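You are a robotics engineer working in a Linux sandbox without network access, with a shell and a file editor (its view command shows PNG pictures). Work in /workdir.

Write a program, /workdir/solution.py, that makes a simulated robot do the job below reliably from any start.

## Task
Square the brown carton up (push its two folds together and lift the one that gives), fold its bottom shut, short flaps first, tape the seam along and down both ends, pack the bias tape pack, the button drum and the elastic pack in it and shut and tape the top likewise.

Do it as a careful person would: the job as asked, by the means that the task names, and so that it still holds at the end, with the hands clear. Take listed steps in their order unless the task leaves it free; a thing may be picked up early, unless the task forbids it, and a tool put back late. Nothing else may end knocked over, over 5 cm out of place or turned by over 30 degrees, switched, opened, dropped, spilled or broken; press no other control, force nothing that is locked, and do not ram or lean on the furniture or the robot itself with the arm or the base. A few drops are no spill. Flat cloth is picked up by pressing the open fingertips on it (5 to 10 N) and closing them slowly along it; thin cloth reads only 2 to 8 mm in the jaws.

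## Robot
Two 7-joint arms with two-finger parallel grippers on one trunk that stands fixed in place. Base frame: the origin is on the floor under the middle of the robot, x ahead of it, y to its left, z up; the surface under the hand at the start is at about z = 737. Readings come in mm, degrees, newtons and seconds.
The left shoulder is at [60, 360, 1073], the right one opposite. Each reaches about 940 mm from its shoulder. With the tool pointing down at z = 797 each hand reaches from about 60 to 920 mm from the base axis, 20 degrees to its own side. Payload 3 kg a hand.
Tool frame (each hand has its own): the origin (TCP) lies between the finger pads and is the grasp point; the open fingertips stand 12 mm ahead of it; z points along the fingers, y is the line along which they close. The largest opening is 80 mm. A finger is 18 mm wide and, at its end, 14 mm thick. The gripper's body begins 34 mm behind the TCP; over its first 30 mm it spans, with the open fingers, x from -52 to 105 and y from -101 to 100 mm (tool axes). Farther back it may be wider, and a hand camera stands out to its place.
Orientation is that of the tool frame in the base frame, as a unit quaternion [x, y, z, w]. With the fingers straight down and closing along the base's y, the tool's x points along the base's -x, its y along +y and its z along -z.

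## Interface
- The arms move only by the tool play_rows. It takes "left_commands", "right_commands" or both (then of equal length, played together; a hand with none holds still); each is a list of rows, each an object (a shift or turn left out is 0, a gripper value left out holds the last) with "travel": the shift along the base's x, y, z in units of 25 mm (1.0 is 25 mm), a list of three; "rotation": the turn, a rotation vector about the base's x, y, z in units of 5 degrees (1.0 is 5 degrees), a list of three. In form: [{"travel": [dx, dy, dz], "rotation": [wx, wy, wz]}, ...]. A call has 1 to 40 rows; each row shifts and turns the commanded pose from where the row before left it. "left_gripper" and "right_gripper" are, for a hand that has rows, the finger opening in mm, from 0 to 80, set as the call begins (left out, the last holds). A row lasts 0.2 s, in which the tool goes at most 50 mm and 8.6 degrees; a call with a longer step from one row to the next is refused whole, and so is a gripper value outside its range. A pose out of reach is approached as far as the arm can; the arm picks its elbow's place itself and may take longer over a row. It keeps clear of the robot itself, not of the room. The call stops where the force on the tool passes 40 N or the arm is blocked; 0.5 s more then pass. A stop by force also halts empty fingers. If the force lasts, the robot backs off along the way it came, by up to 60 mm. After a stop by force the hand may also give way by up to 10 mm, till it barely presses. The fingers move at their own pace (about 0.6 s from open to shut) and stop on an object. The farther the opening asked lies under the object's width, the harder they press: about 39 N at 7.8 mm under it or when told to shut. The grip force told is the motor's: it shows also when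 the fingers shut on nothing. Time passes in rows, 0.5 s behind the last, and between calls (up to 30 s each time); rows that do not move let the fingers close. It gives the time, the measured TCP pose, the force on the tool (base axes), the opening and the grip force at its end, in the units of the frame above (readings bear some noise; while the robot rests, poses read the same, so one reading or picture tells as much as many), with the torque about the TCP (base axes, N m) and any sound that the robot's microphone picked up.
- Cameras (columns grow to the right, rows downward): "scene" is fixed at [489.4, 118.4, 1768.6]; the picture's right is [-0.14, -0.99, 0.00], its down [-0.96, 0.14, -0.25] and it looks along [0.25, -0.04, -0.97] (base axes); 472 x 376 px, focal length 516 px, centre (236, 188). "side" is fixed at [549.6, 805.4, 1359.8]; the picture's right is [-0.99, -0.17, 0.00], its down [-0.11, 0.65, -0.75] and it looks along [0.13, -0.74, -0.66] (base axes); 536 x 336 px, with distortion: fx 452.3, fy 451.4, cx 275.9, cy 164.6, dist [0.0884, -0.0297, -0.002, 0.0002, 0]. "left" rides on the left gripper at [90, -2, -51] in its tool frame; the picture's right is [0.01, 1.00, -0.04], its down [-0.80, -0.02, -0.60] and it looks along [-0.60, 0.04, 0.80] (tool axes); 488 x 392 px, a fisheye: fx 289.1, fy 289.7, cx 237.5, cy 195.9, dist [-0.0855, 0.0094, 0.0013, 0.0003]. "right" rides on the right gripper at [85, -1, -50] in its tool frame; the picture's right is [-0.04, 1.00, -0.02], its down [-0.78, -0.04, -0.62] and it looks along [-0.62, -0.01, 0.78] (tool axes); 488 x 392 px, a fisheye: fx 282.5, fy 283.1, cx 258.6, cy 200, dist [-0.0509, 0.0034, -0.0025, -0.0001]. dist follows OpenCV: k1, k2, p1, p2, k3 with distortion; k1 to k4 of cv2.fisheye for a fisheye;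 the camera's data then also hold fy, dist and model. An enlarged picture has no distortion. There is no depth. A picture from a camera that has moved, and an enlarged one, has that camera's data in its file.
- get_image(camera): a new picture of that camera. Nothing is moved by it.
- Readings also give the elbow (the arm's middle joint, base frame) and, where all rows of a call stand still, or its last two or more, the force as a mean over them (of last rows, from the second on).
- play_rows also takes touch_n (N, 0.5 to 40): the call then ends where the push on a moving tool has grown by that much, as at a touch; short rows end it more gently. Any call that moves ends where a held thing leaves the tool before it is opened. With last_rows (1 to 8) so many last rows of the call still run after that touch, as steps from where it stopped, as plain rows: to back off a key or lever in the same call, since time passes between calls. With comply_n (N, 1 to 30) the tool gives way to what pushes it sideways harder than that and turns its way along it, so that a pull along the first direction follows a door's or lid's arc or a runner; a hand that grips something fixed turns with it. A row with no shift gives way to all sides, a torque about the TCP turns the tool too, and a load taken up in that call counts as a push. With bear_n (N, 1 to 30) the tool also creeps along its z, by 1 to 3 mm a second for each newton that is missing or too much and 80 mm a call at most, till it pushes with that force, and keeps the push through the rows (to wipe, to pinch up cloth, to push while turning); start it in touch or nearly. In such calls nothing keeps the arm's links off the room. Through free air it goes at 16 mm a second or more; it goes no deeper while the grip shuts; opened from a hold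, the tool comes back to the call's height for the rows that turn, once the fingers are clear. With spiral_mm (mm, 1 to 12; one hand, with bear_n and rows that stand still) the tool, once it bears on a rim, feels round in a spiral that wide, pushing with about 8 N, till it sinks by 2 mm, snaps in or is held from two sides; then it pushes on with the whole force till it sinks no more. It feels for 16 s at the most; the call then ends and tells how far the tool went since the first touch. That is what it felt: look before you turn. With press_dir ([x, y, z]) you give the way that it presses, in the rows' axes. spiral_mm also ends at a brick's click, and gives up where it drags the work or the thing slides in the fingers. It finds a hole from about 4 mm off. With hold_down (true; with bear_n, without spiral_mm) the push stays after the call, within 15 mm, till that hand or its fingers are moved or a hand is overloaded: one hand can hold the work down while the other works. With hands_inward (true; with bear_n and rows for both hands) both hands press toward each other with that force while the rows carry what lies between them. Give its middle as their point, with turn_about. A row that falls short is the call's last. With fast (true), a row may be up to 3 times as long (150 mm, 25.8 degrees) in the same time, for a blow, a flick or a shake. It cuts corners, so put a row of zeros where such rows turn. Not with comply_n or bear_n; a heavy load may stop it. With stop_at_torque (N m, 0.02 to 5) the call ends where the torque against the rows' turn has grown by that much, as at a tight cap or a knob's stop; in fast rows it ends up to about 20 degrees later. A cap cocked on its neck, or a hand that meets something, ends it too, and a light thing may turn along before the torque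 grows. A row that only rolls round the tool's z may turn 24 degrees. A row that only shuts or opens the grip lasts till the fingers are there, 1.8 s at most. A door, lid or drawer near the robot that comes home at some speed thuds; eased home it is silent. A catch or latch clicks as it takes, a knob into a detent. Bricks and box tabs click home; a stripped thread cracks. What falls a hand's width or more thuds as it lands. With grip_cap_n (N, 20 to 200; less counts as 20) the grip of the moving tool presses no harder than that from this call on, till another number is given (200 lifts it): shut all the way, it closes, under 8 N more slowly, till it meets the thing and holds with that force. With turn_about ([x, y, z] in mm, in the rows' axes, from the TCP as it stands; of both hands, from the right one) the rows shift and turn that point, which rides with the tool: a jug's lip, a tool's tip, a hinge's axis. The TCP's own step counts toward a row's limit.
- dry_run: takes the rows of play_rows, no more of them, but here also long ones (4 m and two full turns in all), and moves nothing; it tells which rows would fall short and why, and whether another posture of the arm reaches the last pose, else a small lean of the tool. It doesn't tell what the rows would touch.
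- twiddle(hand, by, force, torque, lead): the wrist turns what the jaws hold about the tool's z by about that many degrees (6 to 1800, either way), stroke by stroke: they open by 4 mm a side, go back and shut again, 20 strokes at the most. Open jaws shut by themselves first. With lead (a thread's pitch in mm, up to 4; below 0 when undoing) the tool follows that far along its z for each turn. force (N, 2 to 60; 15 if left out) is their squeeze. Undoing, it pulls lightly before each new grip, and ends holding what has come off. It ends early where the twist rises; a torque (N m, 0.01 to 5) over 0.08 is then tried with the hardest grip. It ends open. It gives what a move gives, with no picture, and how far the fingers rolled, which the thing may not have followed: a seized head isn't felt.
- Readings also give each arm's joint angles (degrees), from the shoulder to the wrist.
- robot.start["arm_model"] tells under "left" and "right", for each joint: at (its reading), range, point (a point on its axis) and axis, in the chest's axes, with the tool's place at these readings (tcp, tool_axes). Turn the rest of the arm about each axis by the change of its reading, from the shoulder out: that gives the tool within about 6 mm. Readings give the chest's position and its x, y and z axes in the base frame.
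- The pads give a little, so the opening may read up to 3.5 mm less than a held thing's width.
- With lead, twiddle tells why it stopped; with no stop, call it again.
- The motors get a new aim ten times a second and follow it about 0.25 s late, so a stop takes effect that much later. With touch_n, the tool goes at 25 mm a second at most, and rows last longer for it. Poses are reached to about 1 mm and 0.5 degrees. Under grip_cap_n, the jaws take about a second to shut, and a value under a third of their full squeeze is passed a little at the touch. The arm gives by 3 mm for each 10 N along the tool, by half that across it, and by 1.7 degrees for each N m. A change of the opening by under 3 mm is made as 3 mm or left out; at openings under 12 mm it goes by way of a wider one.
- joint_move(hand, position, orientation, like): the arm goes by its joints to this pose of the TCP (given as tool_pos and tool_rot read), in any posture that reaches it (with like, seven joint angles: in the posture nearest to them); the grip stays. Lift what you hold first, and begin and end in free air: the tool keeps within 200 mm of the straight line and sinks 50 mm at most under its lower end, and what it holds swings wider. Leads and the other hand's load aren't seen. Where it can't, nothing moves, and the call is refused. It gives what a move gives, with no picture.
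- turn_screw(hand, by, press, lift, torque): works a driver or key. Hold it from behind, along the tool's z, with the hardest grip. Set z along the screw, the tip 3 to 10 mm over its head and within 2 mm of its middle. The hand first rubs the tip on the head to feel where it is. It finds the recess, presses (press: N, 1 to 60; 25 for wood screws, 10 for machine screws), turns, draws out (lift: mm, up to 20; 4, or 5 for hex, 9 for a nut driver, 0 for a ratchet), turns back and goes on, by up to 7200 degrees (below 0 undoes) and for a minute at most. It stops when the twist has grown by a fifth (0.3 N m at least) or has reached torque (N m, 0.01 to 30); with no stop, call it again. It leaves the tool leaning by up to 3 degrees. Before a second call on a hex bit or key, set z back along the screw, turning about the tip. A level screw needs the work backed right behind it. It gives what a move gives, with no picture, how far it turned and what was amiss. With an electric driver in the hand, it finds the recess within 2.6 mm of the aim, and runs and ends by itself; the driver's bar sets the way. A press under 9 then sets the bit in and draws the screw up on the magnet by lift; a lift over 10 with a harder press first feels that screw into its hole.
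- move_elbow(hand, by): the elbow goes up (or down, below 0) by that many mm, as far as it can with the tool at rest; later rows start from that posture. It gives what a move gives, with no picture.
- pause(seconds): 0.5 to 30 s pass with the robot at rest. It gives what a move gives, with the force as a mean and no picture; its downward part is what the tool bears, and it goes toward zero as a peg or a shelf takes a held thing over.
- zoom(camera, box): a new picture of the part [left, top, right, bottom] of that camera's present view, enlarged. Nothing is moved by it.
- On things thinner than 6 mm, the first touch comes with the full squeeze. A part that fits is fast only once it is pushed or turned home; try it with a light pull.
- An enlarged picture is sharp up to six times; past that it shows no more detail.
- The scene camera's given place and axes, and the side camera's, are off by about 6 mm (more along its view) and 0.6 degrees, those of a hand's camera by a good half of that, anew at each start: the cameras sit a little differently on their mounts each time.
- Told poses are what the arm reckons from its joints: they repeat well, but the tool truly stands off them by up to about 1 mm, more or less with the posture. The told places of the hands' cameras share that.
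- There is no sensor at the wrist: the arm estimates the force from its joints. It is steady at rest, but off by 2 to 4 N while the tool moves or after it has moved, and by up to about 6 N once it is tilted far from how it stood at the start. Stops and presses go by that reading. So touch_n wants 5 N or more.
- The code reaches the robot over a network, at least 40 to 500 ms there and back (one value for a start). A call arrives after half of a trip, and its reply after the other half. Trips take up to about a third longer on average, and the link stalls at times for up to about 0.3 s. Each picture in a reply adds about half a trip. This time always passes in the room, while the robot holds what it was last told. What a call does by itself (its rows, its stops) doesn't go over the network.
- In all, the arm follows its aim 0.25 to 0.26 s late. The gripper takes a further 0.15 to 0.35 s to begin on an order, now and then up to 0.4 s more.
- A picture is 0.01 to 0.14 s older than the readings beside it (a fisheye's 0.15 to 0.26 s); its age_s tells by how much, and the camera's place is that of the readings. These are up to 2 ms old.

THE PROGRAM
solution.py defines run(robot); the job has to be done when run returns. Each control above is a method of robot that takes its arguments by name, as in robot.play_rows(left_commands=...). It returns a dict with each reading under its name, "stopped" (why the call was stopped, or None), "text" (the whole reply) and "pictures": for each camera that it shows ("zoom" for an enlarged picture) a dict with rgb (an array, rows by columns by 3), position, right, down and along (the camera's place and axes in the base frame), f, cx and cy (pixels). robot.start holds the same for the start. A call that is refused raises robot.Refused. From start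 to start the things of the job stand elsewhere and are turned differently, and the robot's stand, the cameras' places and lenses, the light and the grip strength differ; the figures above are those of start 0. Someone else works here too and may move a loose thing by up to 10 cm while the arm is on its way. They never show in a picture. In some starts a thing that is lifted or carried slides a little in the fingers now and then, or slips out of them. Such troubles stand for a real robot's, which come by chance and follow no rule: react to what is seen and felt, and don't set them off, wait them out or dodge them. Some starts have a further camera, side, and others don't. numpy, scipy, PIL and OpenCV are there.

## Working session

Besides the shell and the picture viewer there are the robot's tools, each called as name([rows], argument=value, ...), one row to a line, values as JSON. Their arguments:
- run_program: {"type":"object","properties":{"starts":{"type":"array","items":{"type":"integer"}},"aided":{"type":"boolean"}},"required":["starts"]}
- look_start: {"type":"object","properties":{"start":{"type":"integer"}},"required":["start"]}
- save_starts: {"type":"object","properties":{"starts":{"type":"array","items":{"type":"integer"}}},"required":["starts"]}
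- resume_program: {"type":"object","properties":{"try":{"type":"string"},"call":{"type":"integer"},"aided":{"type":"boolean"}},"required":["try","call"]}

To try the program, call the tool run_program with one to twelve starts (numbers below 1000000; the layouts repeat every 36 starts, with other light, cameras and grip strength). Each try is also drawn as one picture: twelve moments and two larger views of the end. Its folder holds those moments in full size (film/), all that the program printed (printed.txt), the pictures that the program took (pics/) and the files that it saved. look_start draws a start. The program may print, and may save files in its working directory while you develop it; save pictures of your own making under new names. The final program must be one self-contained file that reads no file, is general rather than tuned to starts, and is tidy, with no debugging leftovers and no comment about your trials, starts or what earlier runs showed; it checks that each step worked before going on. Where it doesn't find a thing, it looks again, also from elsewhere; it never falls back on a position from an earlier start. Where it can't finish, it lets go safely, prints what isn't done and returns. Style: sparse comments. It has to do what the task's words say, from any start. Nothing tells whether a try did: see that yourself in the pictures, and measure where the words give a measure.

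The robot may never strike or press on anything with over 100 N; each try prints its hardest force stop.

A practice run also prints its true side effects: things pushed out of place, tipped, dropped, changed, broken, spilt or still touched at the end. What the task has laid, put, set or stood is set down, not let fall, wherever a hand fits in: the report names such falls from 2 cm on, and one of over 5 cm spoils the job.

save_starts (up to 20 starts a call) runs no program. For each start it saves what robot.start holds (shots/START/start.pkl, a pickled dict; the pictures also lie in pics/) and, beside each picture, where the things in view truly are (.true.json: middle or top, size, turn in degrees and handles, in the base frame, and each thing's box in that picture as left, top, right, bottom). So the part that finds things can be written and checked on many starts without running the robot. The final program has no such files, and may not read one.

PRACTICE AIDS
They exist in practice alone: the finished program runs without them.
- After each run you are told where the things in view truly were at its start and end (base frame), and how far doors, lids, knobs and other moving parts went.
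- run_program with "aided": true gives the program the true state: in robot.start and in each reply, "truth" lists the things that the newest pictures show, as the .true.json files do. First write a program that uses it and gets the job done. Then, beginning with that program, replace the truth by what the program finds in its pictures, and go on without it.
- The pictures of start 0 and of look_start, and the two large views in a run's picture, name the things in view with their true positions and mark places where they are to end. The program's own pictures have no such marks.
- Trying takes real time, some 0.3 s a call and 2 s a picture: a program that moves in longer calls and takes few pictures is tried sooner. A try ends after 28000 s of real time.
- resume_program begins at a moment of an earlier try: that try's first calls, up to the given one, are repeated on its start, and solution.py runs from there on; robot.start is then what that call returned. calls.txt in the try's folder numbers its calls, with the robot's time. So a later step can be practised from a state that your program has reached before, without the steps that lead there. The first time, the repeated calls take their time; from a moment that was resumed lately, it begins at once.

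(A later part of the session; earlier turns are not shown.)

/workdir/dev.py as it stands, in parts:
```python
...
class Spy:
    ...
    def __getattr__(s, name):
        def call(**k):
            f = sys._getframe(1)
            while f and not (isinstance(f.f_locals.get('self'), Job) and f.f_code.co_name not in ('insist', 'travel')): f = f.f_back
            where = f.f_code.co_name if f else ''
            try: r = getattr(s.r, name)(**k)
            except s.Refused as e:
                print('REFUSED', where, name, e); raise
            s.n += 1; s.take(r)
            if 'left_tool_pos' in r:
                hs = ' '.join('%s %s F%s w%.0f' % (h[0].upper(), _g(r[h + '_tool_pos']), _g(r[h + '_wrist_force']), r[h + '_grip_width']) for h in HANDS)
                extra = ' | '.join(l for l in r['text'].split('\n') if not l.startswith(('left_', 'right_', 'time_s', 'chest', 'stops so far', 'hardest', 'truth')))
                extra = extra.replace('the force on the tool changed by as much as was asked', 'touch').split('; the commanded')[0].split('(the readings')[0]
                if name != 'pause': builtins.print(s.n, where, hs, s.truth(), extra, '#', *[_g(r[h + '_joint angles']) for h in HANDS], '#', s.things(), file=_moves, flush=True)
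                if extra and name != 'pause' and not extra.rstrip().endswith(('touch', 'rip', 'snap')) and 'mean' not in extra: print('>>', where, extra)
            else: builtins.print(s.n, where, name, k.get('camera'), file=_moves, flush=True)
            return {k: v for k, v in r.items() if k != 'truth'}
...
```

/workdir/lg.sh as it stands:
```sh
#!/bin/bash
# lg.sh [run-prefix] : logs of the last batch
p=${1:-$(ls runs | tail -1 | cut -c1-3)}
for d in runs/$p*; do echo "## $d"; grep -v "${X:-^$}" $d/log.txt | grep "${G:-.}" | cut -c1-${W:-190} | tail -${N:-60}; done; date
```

```bash
cd /workdir && ./lg.sh
```

```text
## runs/035_start37
[42 71s] >> lift_hands left joints allow a turn about the tool's z of: [180.0, -210.0] | right joints allow a turn about the tool's z of: [140.0, -190.0]
[47 80s]    fit_tube (382.3,67.8,272.6,747.1) 22.22 ~ W22 B[0 -0 -0 0] T[0 -0 -0 0] flat 385,69,749 y-88 t0
[48 84s] >> open_tube left joints allow a turn about the tool's z of: [180.0, -240.0] | right joints allow a turn about the tool's z of: [230.0, -200.0]
[50 88s] >> open_tube left joints allow a turn about the tool's z of: [190.0, -240.0] | right joints allow a turn about the tool's z of: [230.0, -200.0]
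[51 90s] >> open_tube left joints allow a turn about the tool's z of: [190.0, -240.0] | right joints allow a turn about the tool's z of: [220.0, -200.0]
[52 94s] >> open_tube right joints allow a turn about the tool's z of: [220.0, -200.0]
[53 95s] >> open_tube left joints allow a turn about the tool's z of: [190.0, -240.0]
[54 98s] >> open_tube right joints allow a turn about the tool's z of: [170.0, -160.0]
[55 99s] >> open_tube left joints allow a turn about the tool's z of: [170.0, -280.0]
[56 105s] >> open_tube right joints allow a turn about the tool's z of: [220.0, -200.0]
[57 108s] >> open_tube right joints allow a turn about the tool's z of: [170.0, -150.0]
[58 110s] >> open_tube right joints allow a turn about the tool's z of: [180.0, -140.0]
[59 111s] >> open_tube right joints allow a turn about the tool's z of: [180.0, -140.0]
[60 112s] >> open_tube right joints allow a turn about the tool's z of: [180.0, -140.0]
[61 114s] >> open_tube right joints allow a turn about the tool's z of: [170.0, -150.0]
[62 115s] >> open_tube left joints allow a turn about the tool's z of: [170.0, -280.0]
[63 116s] >> open_tube right joints allow a turn about the tool's z of: [160.0, -160.0]
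[64 118s] >> open_tube right joints allow a turn about the tool's z of: [160.0, -160.0] | stopped in row 3 (right hand): the force on the tool passed its limit at 40 N 
[64 118s] Squaring stopped: stopped in row 3 (right hand): the force on the tool passed its limit at 40 N (the readings are from after the stop); the commanded pose is now the measured one
[65 120s] >> lift_hands left joints allow a turn about the tool's z of: [170.0, -210.0] | right joints allow a turn about the tool's z of: [130.0, -190.0]
[70 129s]    fit_tube (382.6,109.9,273.5,747.3) 23.12 ~ W23 B[0 -0 ? 0] T[0 -0 0 0] flat 385,110,749 y-87 t0
[71 133s] >> open_tube left joints allow a turn about the tool's z of: [180.0, -250.0] | right joints allow a turn about the tool's z of: [220.0, -200.0]
[73 137s] >> open_tube left joints allow a turn about the tool's z of: [180.0, -250.0] | right joints allow a turn about the tool's z of: [220.0, -200.0]
[74 140s] >> open_tube left joints allow a turn about the tool's z of: [190.0, -250.0] | right joints allow a turn about the tool's z of: [220.0, -200.0]
[75 143s] >> open_tube right joints allow a turn about the tool's z of: [220.0, -200.0]
[76 144s] >> open_tube left joints allow a turn about the tool's z of: [190.0, -250.0]
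[77 147s] >> open_tube right joints allow a turn about the tool's z of: [170.0, -160.0]
[78 148s] >> open_tube left joints allow a turn about the tool's z of: [160.0, -280.0]
[79 154s] >> open_tube right joints allow a turn about the tool's z of: [220.0, -200.0]
[80 158s] >> open_tube right joints allow a turn about the tool's z of: [160.0, -150.0]
[81 159s] >> open_tube right joints allow a turn about the tool's z of: [180.0, -140.0]
[82 162s] >> open_tube right joints allow a turn about the tool's z of: [180.0, -140.0]
[83 163s] >> open_tube right joints allow a turn about the tool's z of: [180.0, -140.0] | stopped in row 1 (right hand): the held thing left the tool
[84 164s] >> open_tube right joints allow a turn about the tool's z of: [180.0, -140.0]
[85 166s] >> open_tube right joints allow a turn about the tool's z of: [170.0, -150.0]
[86 167s] >> open_tube left joints allow a turn about the tool's z of: [160.0, -280.0]
[87 169s] >> open_tube right joints allow a turn about the tool's z of: [160.0, -160.0]
[88 170s] >> open_tube right joints allow a turn about the tool's z of: [150.0, -170.0]
[89 174s] >> open_tube left joints allow a turn about the tool's z of: [150.0, -220.0]
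[90 175s] >> open_tube right joints allow a turn about the tool's z of: [140.0, -180.0]
[91 176s] >> open_tube right joints allow a turn about the tool's z of: [130.0, -300.0]
[92 177s] >> open_tube right joints allow a turn about the tool's z of: [110.0, -300.0]
[93 179s] >> open_tube right joints allow a turn about the tool's z of: [110.0, -300.0] | stopped in row 3 (right hand): the held thing left the tool
[94 180s] >> open_tube right joints allow a turn about the tool's z of: [110.0, -300.0]
[95 181s] >> open_tube right joints allow a turn about the tool's z of: [100.0, -300.0]
[96 183s] >> open_tube right joints allow a turn about the tool's z of: [100.0, -300.0]
[97 185s] >> open_tube right joints allow a turn about the tool's z of: [120.0, -210.0]
[98 187s] >> open_tube right joints allow a turn about the tool's z of: [140.0, -180.0]
[99 188s] >> lift_hands left joints allow a turn about the tool's z of: [150.0, -220.0] | right joints allow a turn about the tool's z of: [130.0, -190.0]
[100 192s] >> watch left joints allow a turn about the tool's z of: [160.0, -200.0] | right joints allow a turn about the tool's z of: [170.0, -170.0]
[103 193s]    fit_tube (385.3,117.5,275.3,747.1) 79.86 ~ W79 B[0 -0 ? 0] T[0 -0 0 0] flat 385,117,749 y-87 t0
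[103 193s] done 2 square the carton up W79 B[0 -0 ? 0] T[0 -0 0 0] flat 385,117,749 y-87 t0 
[105 193s]    fit_tube (385.2,117.5,275.4,747.1) 79.58 ~ W79 B[0 -0 ? 0] T[0 -0 0 0] flat 385,117,749 y-87 t0
[108 204s] >> stand_up left joints allow a turn about the tool's z of: [220.0, -110.0] | right joints allow a turn about the tool's z of: [110.0, -220.0]
[109 206s] >> stand_up left joints allow a turn about the tool's z of: [210.0, -110.0] | right joints allow a turn about the tool's z of: [110.0, -220.0]
[110 212s] >> stand_up left joints allow a turn about the tool's z of: [320.0, -10.0] | right joints allow a turn about the tool's z of: [10.0, -320.0]
[111 213s] >> stand_up left joints allow a turn about the tool's z of: [320.0, -10.0] | right joints allow a turn about the tool's z of: [10.0, -320.0]
[112 215s] >> stand_up left joints allow a turn about the tool's z of: [320.0, -10.0] | right joints allow a turn about the tool's z of: [10.0, -320.0]
[113 218s] >> stand_up left hand out of reach, approached as far as the arm can: row 4 (row 4: joint 7 at its end (1 is at the shoulder); short by 6.0 mm and 0.0 degrees) | left joints allow
[113 218s] FAILED 3 stand it upside down Failed('a pose is out of reach') W90 B[0 -0 0 0] T[0 -0 ? -0] box 468,70,873 y-90 t90 go:481 < both:488 < stand_up:753
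## runs/035_start38
[50 95s] >> open_tube right joints allow a turn about the tool's z of: [170.0, -150.0]
[51 96s] >> open_tube right joints allow a turn about the tool's z of: [160.0, -160.0] | stopped in row 3 (right hand): the force on the tool passed its limit at 43 N 
[51 96s] Squaring stopped: stopped in row 3 (right hand): the force on the tool passed its limit at 43 N (the readings are from after the stop); the commanded pose is now the measured one
[52 99s] >> lift_hands left joints allow a turn about the tool's z of: [90.0, -240.0] | right joints allow a turn about the tool's z of: [140.0, -180.0]
[57 105s]    fit_tube (446.1,95.2,264.5,729.9) 21.39 ~ W22 B[0 -0 0 0] T[0 -0 0 0] flat 446,97,732 y-96 t0
[58 110s] >> open_tube left joints allow a turn about the tool's z of: [170.0, -260.0] | right joints allow a turn about the tool's z of: [220.0, -210.0]
[60 114s] >> open_tube left joints allow a turn about the tool's z of: [170.0, -260.0] | right joints allow a turn about the tool's z of: [220.0, -210.0]
[61 117s] >> open_tube left joints allow a turn about the tool's z of: [170.0, -250.0] | right joints allow a turn about the tool's z of: [210.0, -210.0]
[62 121s] >> open_tube right joints allow a turn about the tool's z of: [210.0, -210.0]
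[63 122s] >> open_tube left joints allow a turn about the tool's z of: [170.0, -260.0]
[64 125s] >> open_tube right joints allow a turn about the tool's z of: [210.0, -200.0]
[65 127s] >> open_tube left joints allow a turn about the tool's z of: [150.0, -270.0]
[66 132s] >> open_tube right joints allow a turn about the tool's z of: [210.0, -200.0]
[67 136s] >> open_tube right joints allow a turn about the tool's z of: [170.0, -150.0]
[68 138s] >> open_tube right joints allow a turn about the tool's z of: [190.0, -140.0]
[69 139s] >> open_tube right joints allow a turn about the tool's z of: [190.0, -140.0]
[70 141s] >> open_tube right joints allow a turn about the tool's z of: [180.0, -140.0]
[71 143s] >> open_tube right joints allow a turn about the tool's z of: [180.0, -150.0]
[72 144s] >> open_tube left joints allow a turn about the tool's z of: [150.0, -270.0]
[73 146s] >> open_tube right joints allow a turn about the tool's z of: [160.0, -160.0]
[74 147s] >> open_tube right joints allow a turn about the tool's z of: [150.0, -170.0] | stopped in row 4 (right hand): the force on the tool passed its limit at 42 N 
[74 147s] Squaring stopped: stopped in row 4 (right hand): the force on the tool passed its limit at 42 N (the readings are from after the stop); the commanded pose is now the measured one
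[75 150s] >> lift_hands left joints allow a turn about the tool's z of: [160.0, -230.0] | right joints allow a turn about the tool's z of: [130.0, -200.0]
[80 159s]    fit_tube (450.7,148.3,264.6,729.8) 24.90 ~ W25 B[0 -0 0 0] T[0 -0 0 0] flat 451,151,732 y-96 t0
[81 163s] >> open_tube left joints allow a turn about the tool's z of: [160.0, -260.0] | right joints allow a turn about the tool's z of: [210.0, -210.0]
[83 168s] >> open_tube left joints allow a turn about the tool's z of: [160.0, -260.0] | right joints allow a turn about the tool's z of: [210.0, -210.0]
[84 170s] >> open_tube left joints allow a turn about the tool's z of: [170.0, -260.0] | right joints allow a turn about the tool's z of: [210.0, -210.0]
[85 174s] >> open_tube right joints allow a turn about the tool's z of: [200.0, -210.0]
[86 175s] >> open_tube left joints allow a turn about the tool's z of: [170.0, -260.0]
[87 178s] >> open_tube right joints allow a turn about the tool's z of: [200.0, -210.0]
[88 180s] >> open_tube left joints allow a turn about the tool's z of: [140.0, -270.0]
[89 186s] >> open_tube right joints allow a turn about the tool's z of: [210.0, -210.0]
[90 189s] >> open_tube right joints allow a turn about the tool's z of: [170.0, -150.0]
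[91 191s] >> open_tube right joints allow a turn about the tool's z of: [190.0, -140.0]
[92 192s] >> open_tube right joints allow a turn about the tool's z of: [190.0, -140.0]
[93 194s] >> open_tube right joints allow a turn about the tool's z of: [180.0, -150.0]
[94 196s] >> open_tube right joints allow a turn about the tool's z of: [180.0, -150.0]
[95 197s] >> open_tube left joints allow a turn about the tool's z of: [140.0, -270.0]
[96 199s] >> open_tube right joints allow a turn about the tool's z of: [160.0, -160.0]
[97 200s] >> open_tube right joints allow a turn about the tool's z of: [140.0, -180.0]
[98 203s] >> open_tube left joints allow a turn about the tool's z of: [70.0, -280.0]
[99 205s] >> open_tube right joints allow a turn about the tool's z of: [130.0, -300.0]
[100 206s] >> open_tube right joints allow a turn about the tool's z of: [120.0, -300.0]
[101 207s] >> open_tube right joints allow a turn about the tool's z of: [110.0, -300.0]
[102 209s] >> open_tube right joints allow a turn about the tool's z of: [100.0, -300.0]
[103 210s] >> open_tube right joints allow a turn about the tool's z of: [90.0, -300.0]
[104 212s] >> open_tube right joints allow a turn about the tool's z of: [100.0, -300.0]
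[105 214s] >> open_tube right joints allow a turn about the tool's z of: [110.0, -300.0]
[106 216s] >> open_tube right joints allow a turn about the tool's z of: [130.0, -190.0]
[107 218s] >> lift_hands left joints allow a turn about the tool's z of: [70.0, -280.0] | right joints allow a turn about the tool's z of: [120.0, -200.0]
[112 225s]    fit_tube (450.7,158.3,263.3,729.6) 77.32 ~ W78 B[0 -0 0 0] T[0 -0 0 0]
[112 225s] done 2 square the carton up W78 B[0 -0 0 0] T[0 -0 0 0] 
[114 225s]    fit_tube (451.8,158.2,263.8,729.6) 76.84 ~ W78 B[0 -0 0 0] T[0 -0 0 0]
[117 237s] >> stand_up left joints allow a turn about the tool's z of: [280.0, -100.0] | right joints allow a turn about the tool's z of: [110.0, -250.0]
[118 239s] >> stand_up left joints allow a turn about the tool's z of: [230.0, -100.0] | right joints allow a turn about the tool's z of: [110.0, -250.0]
[119 245s] >> stand_up left joints allow a turn about the tool's z of: [310.0, -10.0] | right joints allow a turn about the tool's z of: [10.0, -320.0]
[120 246s] >> stand_up left joints allow a turn about the tool's z of: [310.0, -10.0] | right joints allow a turn about the tool's z of: [10.0, -320.0]
[121 248s] >> stand_up left joints allow a turn about the tool's z of: [320.0, -10.0] | right joints allow a turn about the tool's z of: [10.0, -320.0]
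[122 252s] >> stand_up right hand out of reach, approached as far as the arm can: row 5 (row 5: joint 7 at its end (1 is at the shoulder); short by 18.0 mm and 2.0 degrees) | left joints all
[122 252s] FAILED 3 stand it upside down Failed('a pose is out of reach') W89 B[0 -0 0 0] T[0 -0 2 0] go:481 < both:488 < stand_up:753
## runs/035_start41
[1 3s] >> overview left joints allow a turn about the tool's z of: [220.0, -220.0] | right joints allow a turn about the tool's z of: [200.0, -250.0]
[6 6s] >> overview left joints allow a turn about the tool's z of: [220.0, -220.0] | right joints allow a turn about the tool's z of: [200.0, -250.0]
[10 8s]    fit_flat (689.7,146.4,106.5,736.7) ~ W? B[? ? ? ?] T[? ? ? ?] flat 686,149,743 y-74 t0
[10 8s]    find_gun (743.7,463.1,25.7,736.7) ~ tape 756,-217,767 y-15 t0 | button 733,-135,766 y-81 t0 | elastic 833,-148,766 y102 t0
[10 8s]    fit_flat (688.1,145.2,286.5,736.7) ~ W? B[? ? ? ?] T[? ? ? ?] flat 686,149,743 y-74 t0
[10 8s]    fit_flat (691.7,167.2,285.3,736.7) ~ W? B[? ? ? ?] T[? ? ? ?] flat 686,149,743 y-74 t0
[10 8s] done 0 find the carton and the tape gun W? B[? ? ? ?] T[? ? ? ?] flat 686,149,743 y-74 t0 (485.0,60.0,-90.0,736.7) (480.0,110.0,-90.0,736.7) (560.0,110.0,10.0,736.7)
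[11 14s] >> watch left joints allow a turn about the tool's z of: [150.0, -240.0] | right joints allow a turn about the tool's z of: [200.0, -170.0]
[14 15s]    fit_flat (684.9,146.3,285.3,736.7) ~ W2 B[0 -0 0 0] T[0 -0 0 0] flat 686,149,743 y-74 t0
[15 18s] >> drag left joints allow a turn about the tool's z of: [170.0, -230.0] | right joints allow a turn about the tool's z of: [200.0, -160.0]
[18 23s] >> drag left joints allow a turn about the tool's z of: [170.0, -230.0] | right joints allow a turn about the tool's z of: [200.0, -160.0]
[19 28s] >> drag left joints allow a turn about the tool's z of: [180.0, -240.0] | right joints allow a turn about the tool's z of: [210.0, -210.0]
[20 30s] >> lift_hands left joints allow a turn about the tool's z of: [140.0, -240.0] | right joints allow a turn about the tool's z of: [170.0, -200.0]
[21 32s] >> watch left joints allow a turn about the tool's z of: [130.0, -190.0] | right joints allow a turn about the tool's z of: [180.0, -150.0]
[24 33s]    fit_flat (497.4,59.7,274.6,741.8) ~ W2 B[0 -0 0 0] T[0 -0 0 -0] flat 498,61,743 y-85 t0
[25 36s] >> drag left joints allow a turn about the tool's z of: [190.0, -230.0] | right joints allow a turn about the tool's z of: [220.0, -190.0]
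[28 42s] >> drag left joints allow a turn about the tool's z of: [190.0, -230.0] | right joints allow a turn about the tool's z of: [220.0, -190.0]
[29 46s] >> drag left joints allow a turn about the tool's z of: [190.0, -230.0] | right joints allow a turn about the tool's z of: [210.0, -200.0]
[30 47s] >> lift_hands left joints allow a turn about the tool's z of: [180.0, -230.0] | right joints allow a turn about the tool's z of: [210.0, -200.0]
[31 48s] >> watch left joints allow a turn about the tool's z of: [130.0, -190.0] | right joints allow a turn about the tool's z of: [180.0, -150.0]
[34 50s]    fit_flat (485.8,59.9,270.5,741.9) ~ W2 B[0 -0 0 0] T[0 -0 0 -0] flat 487,62,743 y-90 t0
[34 50s] done 1 slide the carton into reach W2 B[0 -0 0 0] T[0 -0 0 -0] flat 487,62,743 y-90 t0 
[35 52s] >> open_tube left joints allow a turn about the tool's z of: [180.0, -240.0] | right joints allow a turn about the tool's z of: [230.0, -190.0]
[37 57s] >> open_tube left joints allow a turn about the tool's z of: [180.0, -240.0] | right joints allow a turn about the tool's z of: [230.0, -190.0]
[38 60s] >> open_tube left joints allow a turn about the tool's z of: [180.0, -240.0] | right joints allow a turn about the tool's z of: [230.0, -190.0]
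[39 63s] >> open_tube right joints allow a turn about the tool's z of: [220.0, -190.0]
[40 64s] >> open_tube left joints allow a turn about the tool's z of: [180.0, -240.0]
[41 67s] >> open_tube right joints allow a turn about the tool's z of: [220.0, -190.0]
[42 68s] >> open_tube left joints allow a turn about the tool's z of: [160.0, -260.0]
[43 74s] >> open_tube right joints allow a turn about the tool's z of: [230.0, -190.0]
[44 78s] >> open_tube right joints allow a turn about the tool's z of: [160.0, -160.0]
[45 80s] >> open_tube right joints allow a turn about the tool's z of: [180.0, -140.0]
[46 81s] >> open_tube right joints allow a turn about the tool's z of: [180.0, -140.0]
[47 82s] >> open_tube right joints allow a turn about the tool's z of: [170.0, -150.0]
[48 84s] >> open_tube right joints allow a turn about the tool's z of: [170.0, -150.0]
[49 85s] >> open_tube left joints allow a turn about the tool's z of: [160.0, -260.0]
[50 86s] >> open_tube right joints allow a turn about the tool's z of: [160.0, -160.0]
[51 88s] >> open_tube right joints allow a turn about the tool's z of: [150.0, -180.0]
[52 90s] >> open_tube left joints allow a turn about the tool's z of: [80.0, -260.0]
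[53 92s] >> open_tube right joints allow a turn about the tool's z of: [140.0, -190.0]
[54 93s] >> open_tube right joints allow a turn about the tool's z of: [130.0, -280.0]
[55 94s] >> open_tube right joints allow a turn about the tool's z of: [120.0, -290.0]
[56 96s] >> open_tube right joints allow a turn about the tool's z of: [110.0, -290.0]
[57 97s] >> open_tube right joints allow a turn about the tool's z of: [110.0, -290.0]
[58 98s] >> open_tube right joints allow a turn about the tool's z of: [110.0, -290.0]
[59 100s] >> open_tube right joints allow a turn about the tool's z of: [120.0, -280.0]
[60 102s] >> open_tube right joints allow a turn about the tool's z of: [140.0, -180.0]
[61 104s] >> lift_hands left joints allow a turn about the tool's z of: [80.0, -260.0] | right joints allow a turn about the tool's z of: [130.0, -190.0]
[66 110s]    fit_tube (484.6,66.0,270.6,741.5) 75.47 ~ W76 B[0 -0 0 0] T[0 -0 0 -0] flat 487,69,743 y-90 t0
[66 110s] done 2 square the carton up W76 B[0 -0 0 0] T[0 -0 0 -0] flat 487,69,743 y-90 t0 
[68 110s]    fit_tube (484.4,66.1,270.5,741.5) 75.36 ~ W76 B[0 -0 0 0] T[0 -0 0 -0] flat 487,69,743 y-90 t0
[71 120s] >> stand_up left joints allow a turn about the tool's z of: [220.0, -100.0] | right joints allow a turn about the tool's z of: [100.0, -220.0]
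[72 122s] >> stand_up left joints allow a turn about the tool's z of: [220.0, -100.0] | right joints allow a turn about the tool's z of: [100.0, -220.0]
[73 128s] >> stand_up left joints allow a turn about the tool's z of: [320.0, -10.0] | right joints allow a turn about the tool's z of: [10.0, -320.0]
[74 129s] >> stand_up left joints allow a turn about the tool's z of: [320.0, -10.0] | right joints allow a turn about the tool's z of: [10.0, -320.0]
[75 130s] >> stand_up left joints allow a turn about the tool's z of: [320.0, -10.0] | right joints allow a turn about the tool's z of: [10.0, -320.0]
[76 134s] >> stand_up right hand out of reach, approached as far as the arm can: row 4 (row 4: joint 7 at its end (1 is at the shoulder); short by 8.0 mm and 1.0 degrees) | left joints allow
[76 134s] FAILED 3 stand it upside down Failed('a pose is out of reach') W90 B[0 -0 0 0] T[0 -0 0 0] box 476,110,867 y-90 t90 go:481 < both:488 < stand_up:753
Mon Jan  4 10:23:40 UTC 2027
```

```bash
cd /workdir && sed -i "s/('left_', 'right_', 'time_s'/('left_', 'right_', 'left joints', 'right joints', 'time_s'/" dev.py && sed -i -E "s/(left|right) joints allow a turn about the tool's z of: \[[^]]*\]( \| )?//g" runs/035*/moves.txt runs/035*/log.txt && sed -i -E '/>> [a-z_]+ *$/d' runs/035*/log.txt && cat > mv.sh <<'E'
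#!/bin/bash
# mv.sh run from to [fields]
awk -v a=$2 -v b=$3 '$1>=a && $1<=b' runs/$1*/moves.txt | grep -v get_image | cut -d'#' -f${4:-1} | sed -E 's/-0([] ,])/0\1/g; s/ [BT]\[([01?] ?){4}\]//g; s/ B\[(90 ?|\? ?){4}\]//g' | cut -c1-${W:-200}
E
./mv.sh 035_start37 24 42; ./mv.sh 035_start37 59 64; ./mv.sh 035_start41 45 58; awk -F'#' '{split($1,a," "); split($3,b,"|"); if (b[1]!=p && b[1] ~ / 5[78]/) print a[1],a[2],b[1]; p=b[1]}' runs/035_start37/moves.txt | uniq -f2
```

```text
25 open_tube L 376,226,778 F-1,0,1 w40 R 392,-188,778 F2,-1,0 w40 W2 flat 386,17,749 y-88 t0  
26 feel L 376,225,760 F-1,-1,2 w40 R 392,-188,778 F2,-1,-1 w40 W2 flat 386,17,749 y-88 t0 stopped in row 13 (left hand): touch 
27 open_tube L 376,225,760 F-1,-1,1 w40 R 392,-188,761 F3,-1,1 w40 W2 flat 386,17,749 y-88 t0  
28 open_tube L 376,211,760 F-2,28,6 w40 R 391,-175,763 F3,-28,0 w40 W2 flat 385,19,749 y-88 t0  
29 open_tube L 376,212,760 F-1,29,5 w40 R 390,-166,805 F3,-23,7 w40 W21 flat 385,18,749 y-88 t0  
30 open_tube L 375,215,760 F-1,12,3 w40 R 390,-163,805 F3,-15,5 w40 W21 flat 385,21,749 y-88 t0  
31 open_tube L 376,212,760 F-1,4,0 w40 R 389,-132,862 F2,-5,-1 w40 W46 flat 385,17,750 y-88 t0  
32 open_tube L 377,218,763 F-1,4,-2 w40 R 389,-132,863 F1,-3,1 w40 W45 flat 385,20,754 y-88 t0  
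33 open_tube L 376,218,762 F-1,3,0 w40 R 392,-192,821 F2,-1,0 w40 W23 flat 386,20,750 y-88 t1  
34 open_tube L 376,218,763 F-1,1,-1 w40 R 393,-205,916 F0,-1,3 w12 W23 flat 385,19,749 y-88 t0  
35 open_tube L 376,218,763 F-1,2,-1 w40 R 392,-182,829 F2,0,2 w12 W23 flat 385,19,749 y-88 t0  
36 open_tube L 376,220,763 F-1,5,1 w40 R 391,-155,821 F1,-6,4 w12 W22 flat 386,24,749 y-88 t0  
37 open_tube L 376,221,764 F-1,10,2 w40 R 391,-138,848 F1,-13,11 w12 W34 flat 386,26,749 y-88 t0  
38 open_tube L 376,223,764 F-2,16,3 w40 R 391,-111,877 F-2,-18,20 w11 W50 flat 386,26,749 y-88 t0  
39 open_tube L 376,221,770 F-1,12,1 w40 R 391,-111,876 F1,-17,17 w12 W49 flat 386,28,749 y-88 t0  
40 open_tube L 376,224,771 F-4,22,6 w40 R 390,-76,899 F-3,-19,32 w10 W64 flat 386,29,749 y-88 t0  
41 open_tube L 376,226,771 F0,4,2 w40 R 391,-73,901 F0,-1,4 w13 W65 flat 387,30,749 y-88 t0 stopped in row 2 (right hand): the force on the tool passed its limit at 40 N  
42 lift_hands L 376,225,1009 F0,1,-2 w40 R 390,-73,1006 F1,0,0 w10 W22 flat 385,69,749 y-88 t0  
59 open_tube L 374,268,763 F-1,4,2 w40 R 391,-105,820 F1,-6,4 w12 W22 flat 385,73,749 y-88 t0  
60 open_tube L 374,270,764 F-2,9,3 w40 R 391,-89,848 F0,-14,10 w12 W34 flat 386,74,749 y-87 t0  
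61 open_tube L 374,272,764 F-3,15,4 w40 R 390,-62,878 F1,-18,19 w11 W50 flat 386,75,749 y-87 t0  
62 open_tube L 374,270,769 F0,8,2 w40 R 390,-61,877 F0,-17,15 w12 W49 flat 386,77,749 y-87 t0  
63 open_tube L 374,273,770 F-4,18,6 w40 R 389,-27,899 F-2,-17,29 w10 W65 flat 386,77,749 y-87 t0  
64 open_tube L 375,274,771 F0,4,2 w40 R 390,-16,904 F1,-3,4 w12 W69 flat 386,78,749 y-87 t0 stopped in row 3 (right hand): the force on the tool passed its limit at 40 N  
45 open_tube L 484,260,757 F-1,-1,0 w40 R 488,-141,824 F-2,0,2 w12 W23 flat 488,61,743 y-89 t0  
46 open_tube L 484,261,757 F-2,1,1 w40 R 488,-113,814 F-3,-5,0 w12 W23 flat 488,65,743 y-89 t0  
47 open_tube L 484,263,758 F-2,6,2 w40 R 489,-97,841 F-3,-11,4 w12 W34 flat 489,67,743 y-89 t0  
48 open_tube L 484,265,759 F-2,11,4 w40 R 490,-70,871 F-6,-14,14 w12 W50 flat 489,68,743 y-89 t0  
49 open_tube L 484,262,764 F1,8,3 w40 R 490,-70,870 F-6,-13,14 w12 W49 flat 489,69,743 y-89 t0  
50 open_tube L 484,265,764 F-2,15,5 w40 R 490,-35,893 F-7,-16,24 w11 W65 flat 489,69,743 y-89 t0  
51 open_tube L 485,268,765 F-1,21,6 w40 R 490,-3,904 F-6,-13,32 w10 W77 flat 489,69,743 y-89 t0  
52 open_tube L 483,329,972 F0,-2,1 w40 R 490,-2,904 F-4,-9,33 w10 W78 flat 490,70,743 y-89 t0  
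53 open_tube L 482,329,972 F0,-2,0 w40 R 489,20,908 F-4,-4,34 w10 W86 flat 490,70,743 y-89 t0  
54 open_tube L 483,329,972 F-1,-2,0 w40 R 488,49,903 F0,2,21 w14 W96 flat 489,74,743 y-89 t0  
55 open_tube L 482,329,972 F-1,-2,1 w40 R 488,76,899 F0,5,20 w14 W107 flat 489,74,743 y-89 t0  
56 open_tube L 483,329,972 F-2,-1,1 w40 R 486,98,879 F1,2,3 w12 W126 flat 488,51,743 y-89 t0  
57 open_tube L 483,329,972 F-1,-1,2 w40 R 486,119,864 F1,0,3 w12 W135 flat 488,51,743 y-89 t0  
58 open_tube L 483,329,972 F-1,0,2 w40 R 485,103,888 F0,0,0 w12 W120 flat 488,67,743 y-89 t0  
1 overview  tape 578,400,776 y20 t0 
100 watch  tape 584,400,776 y13 t0 
```

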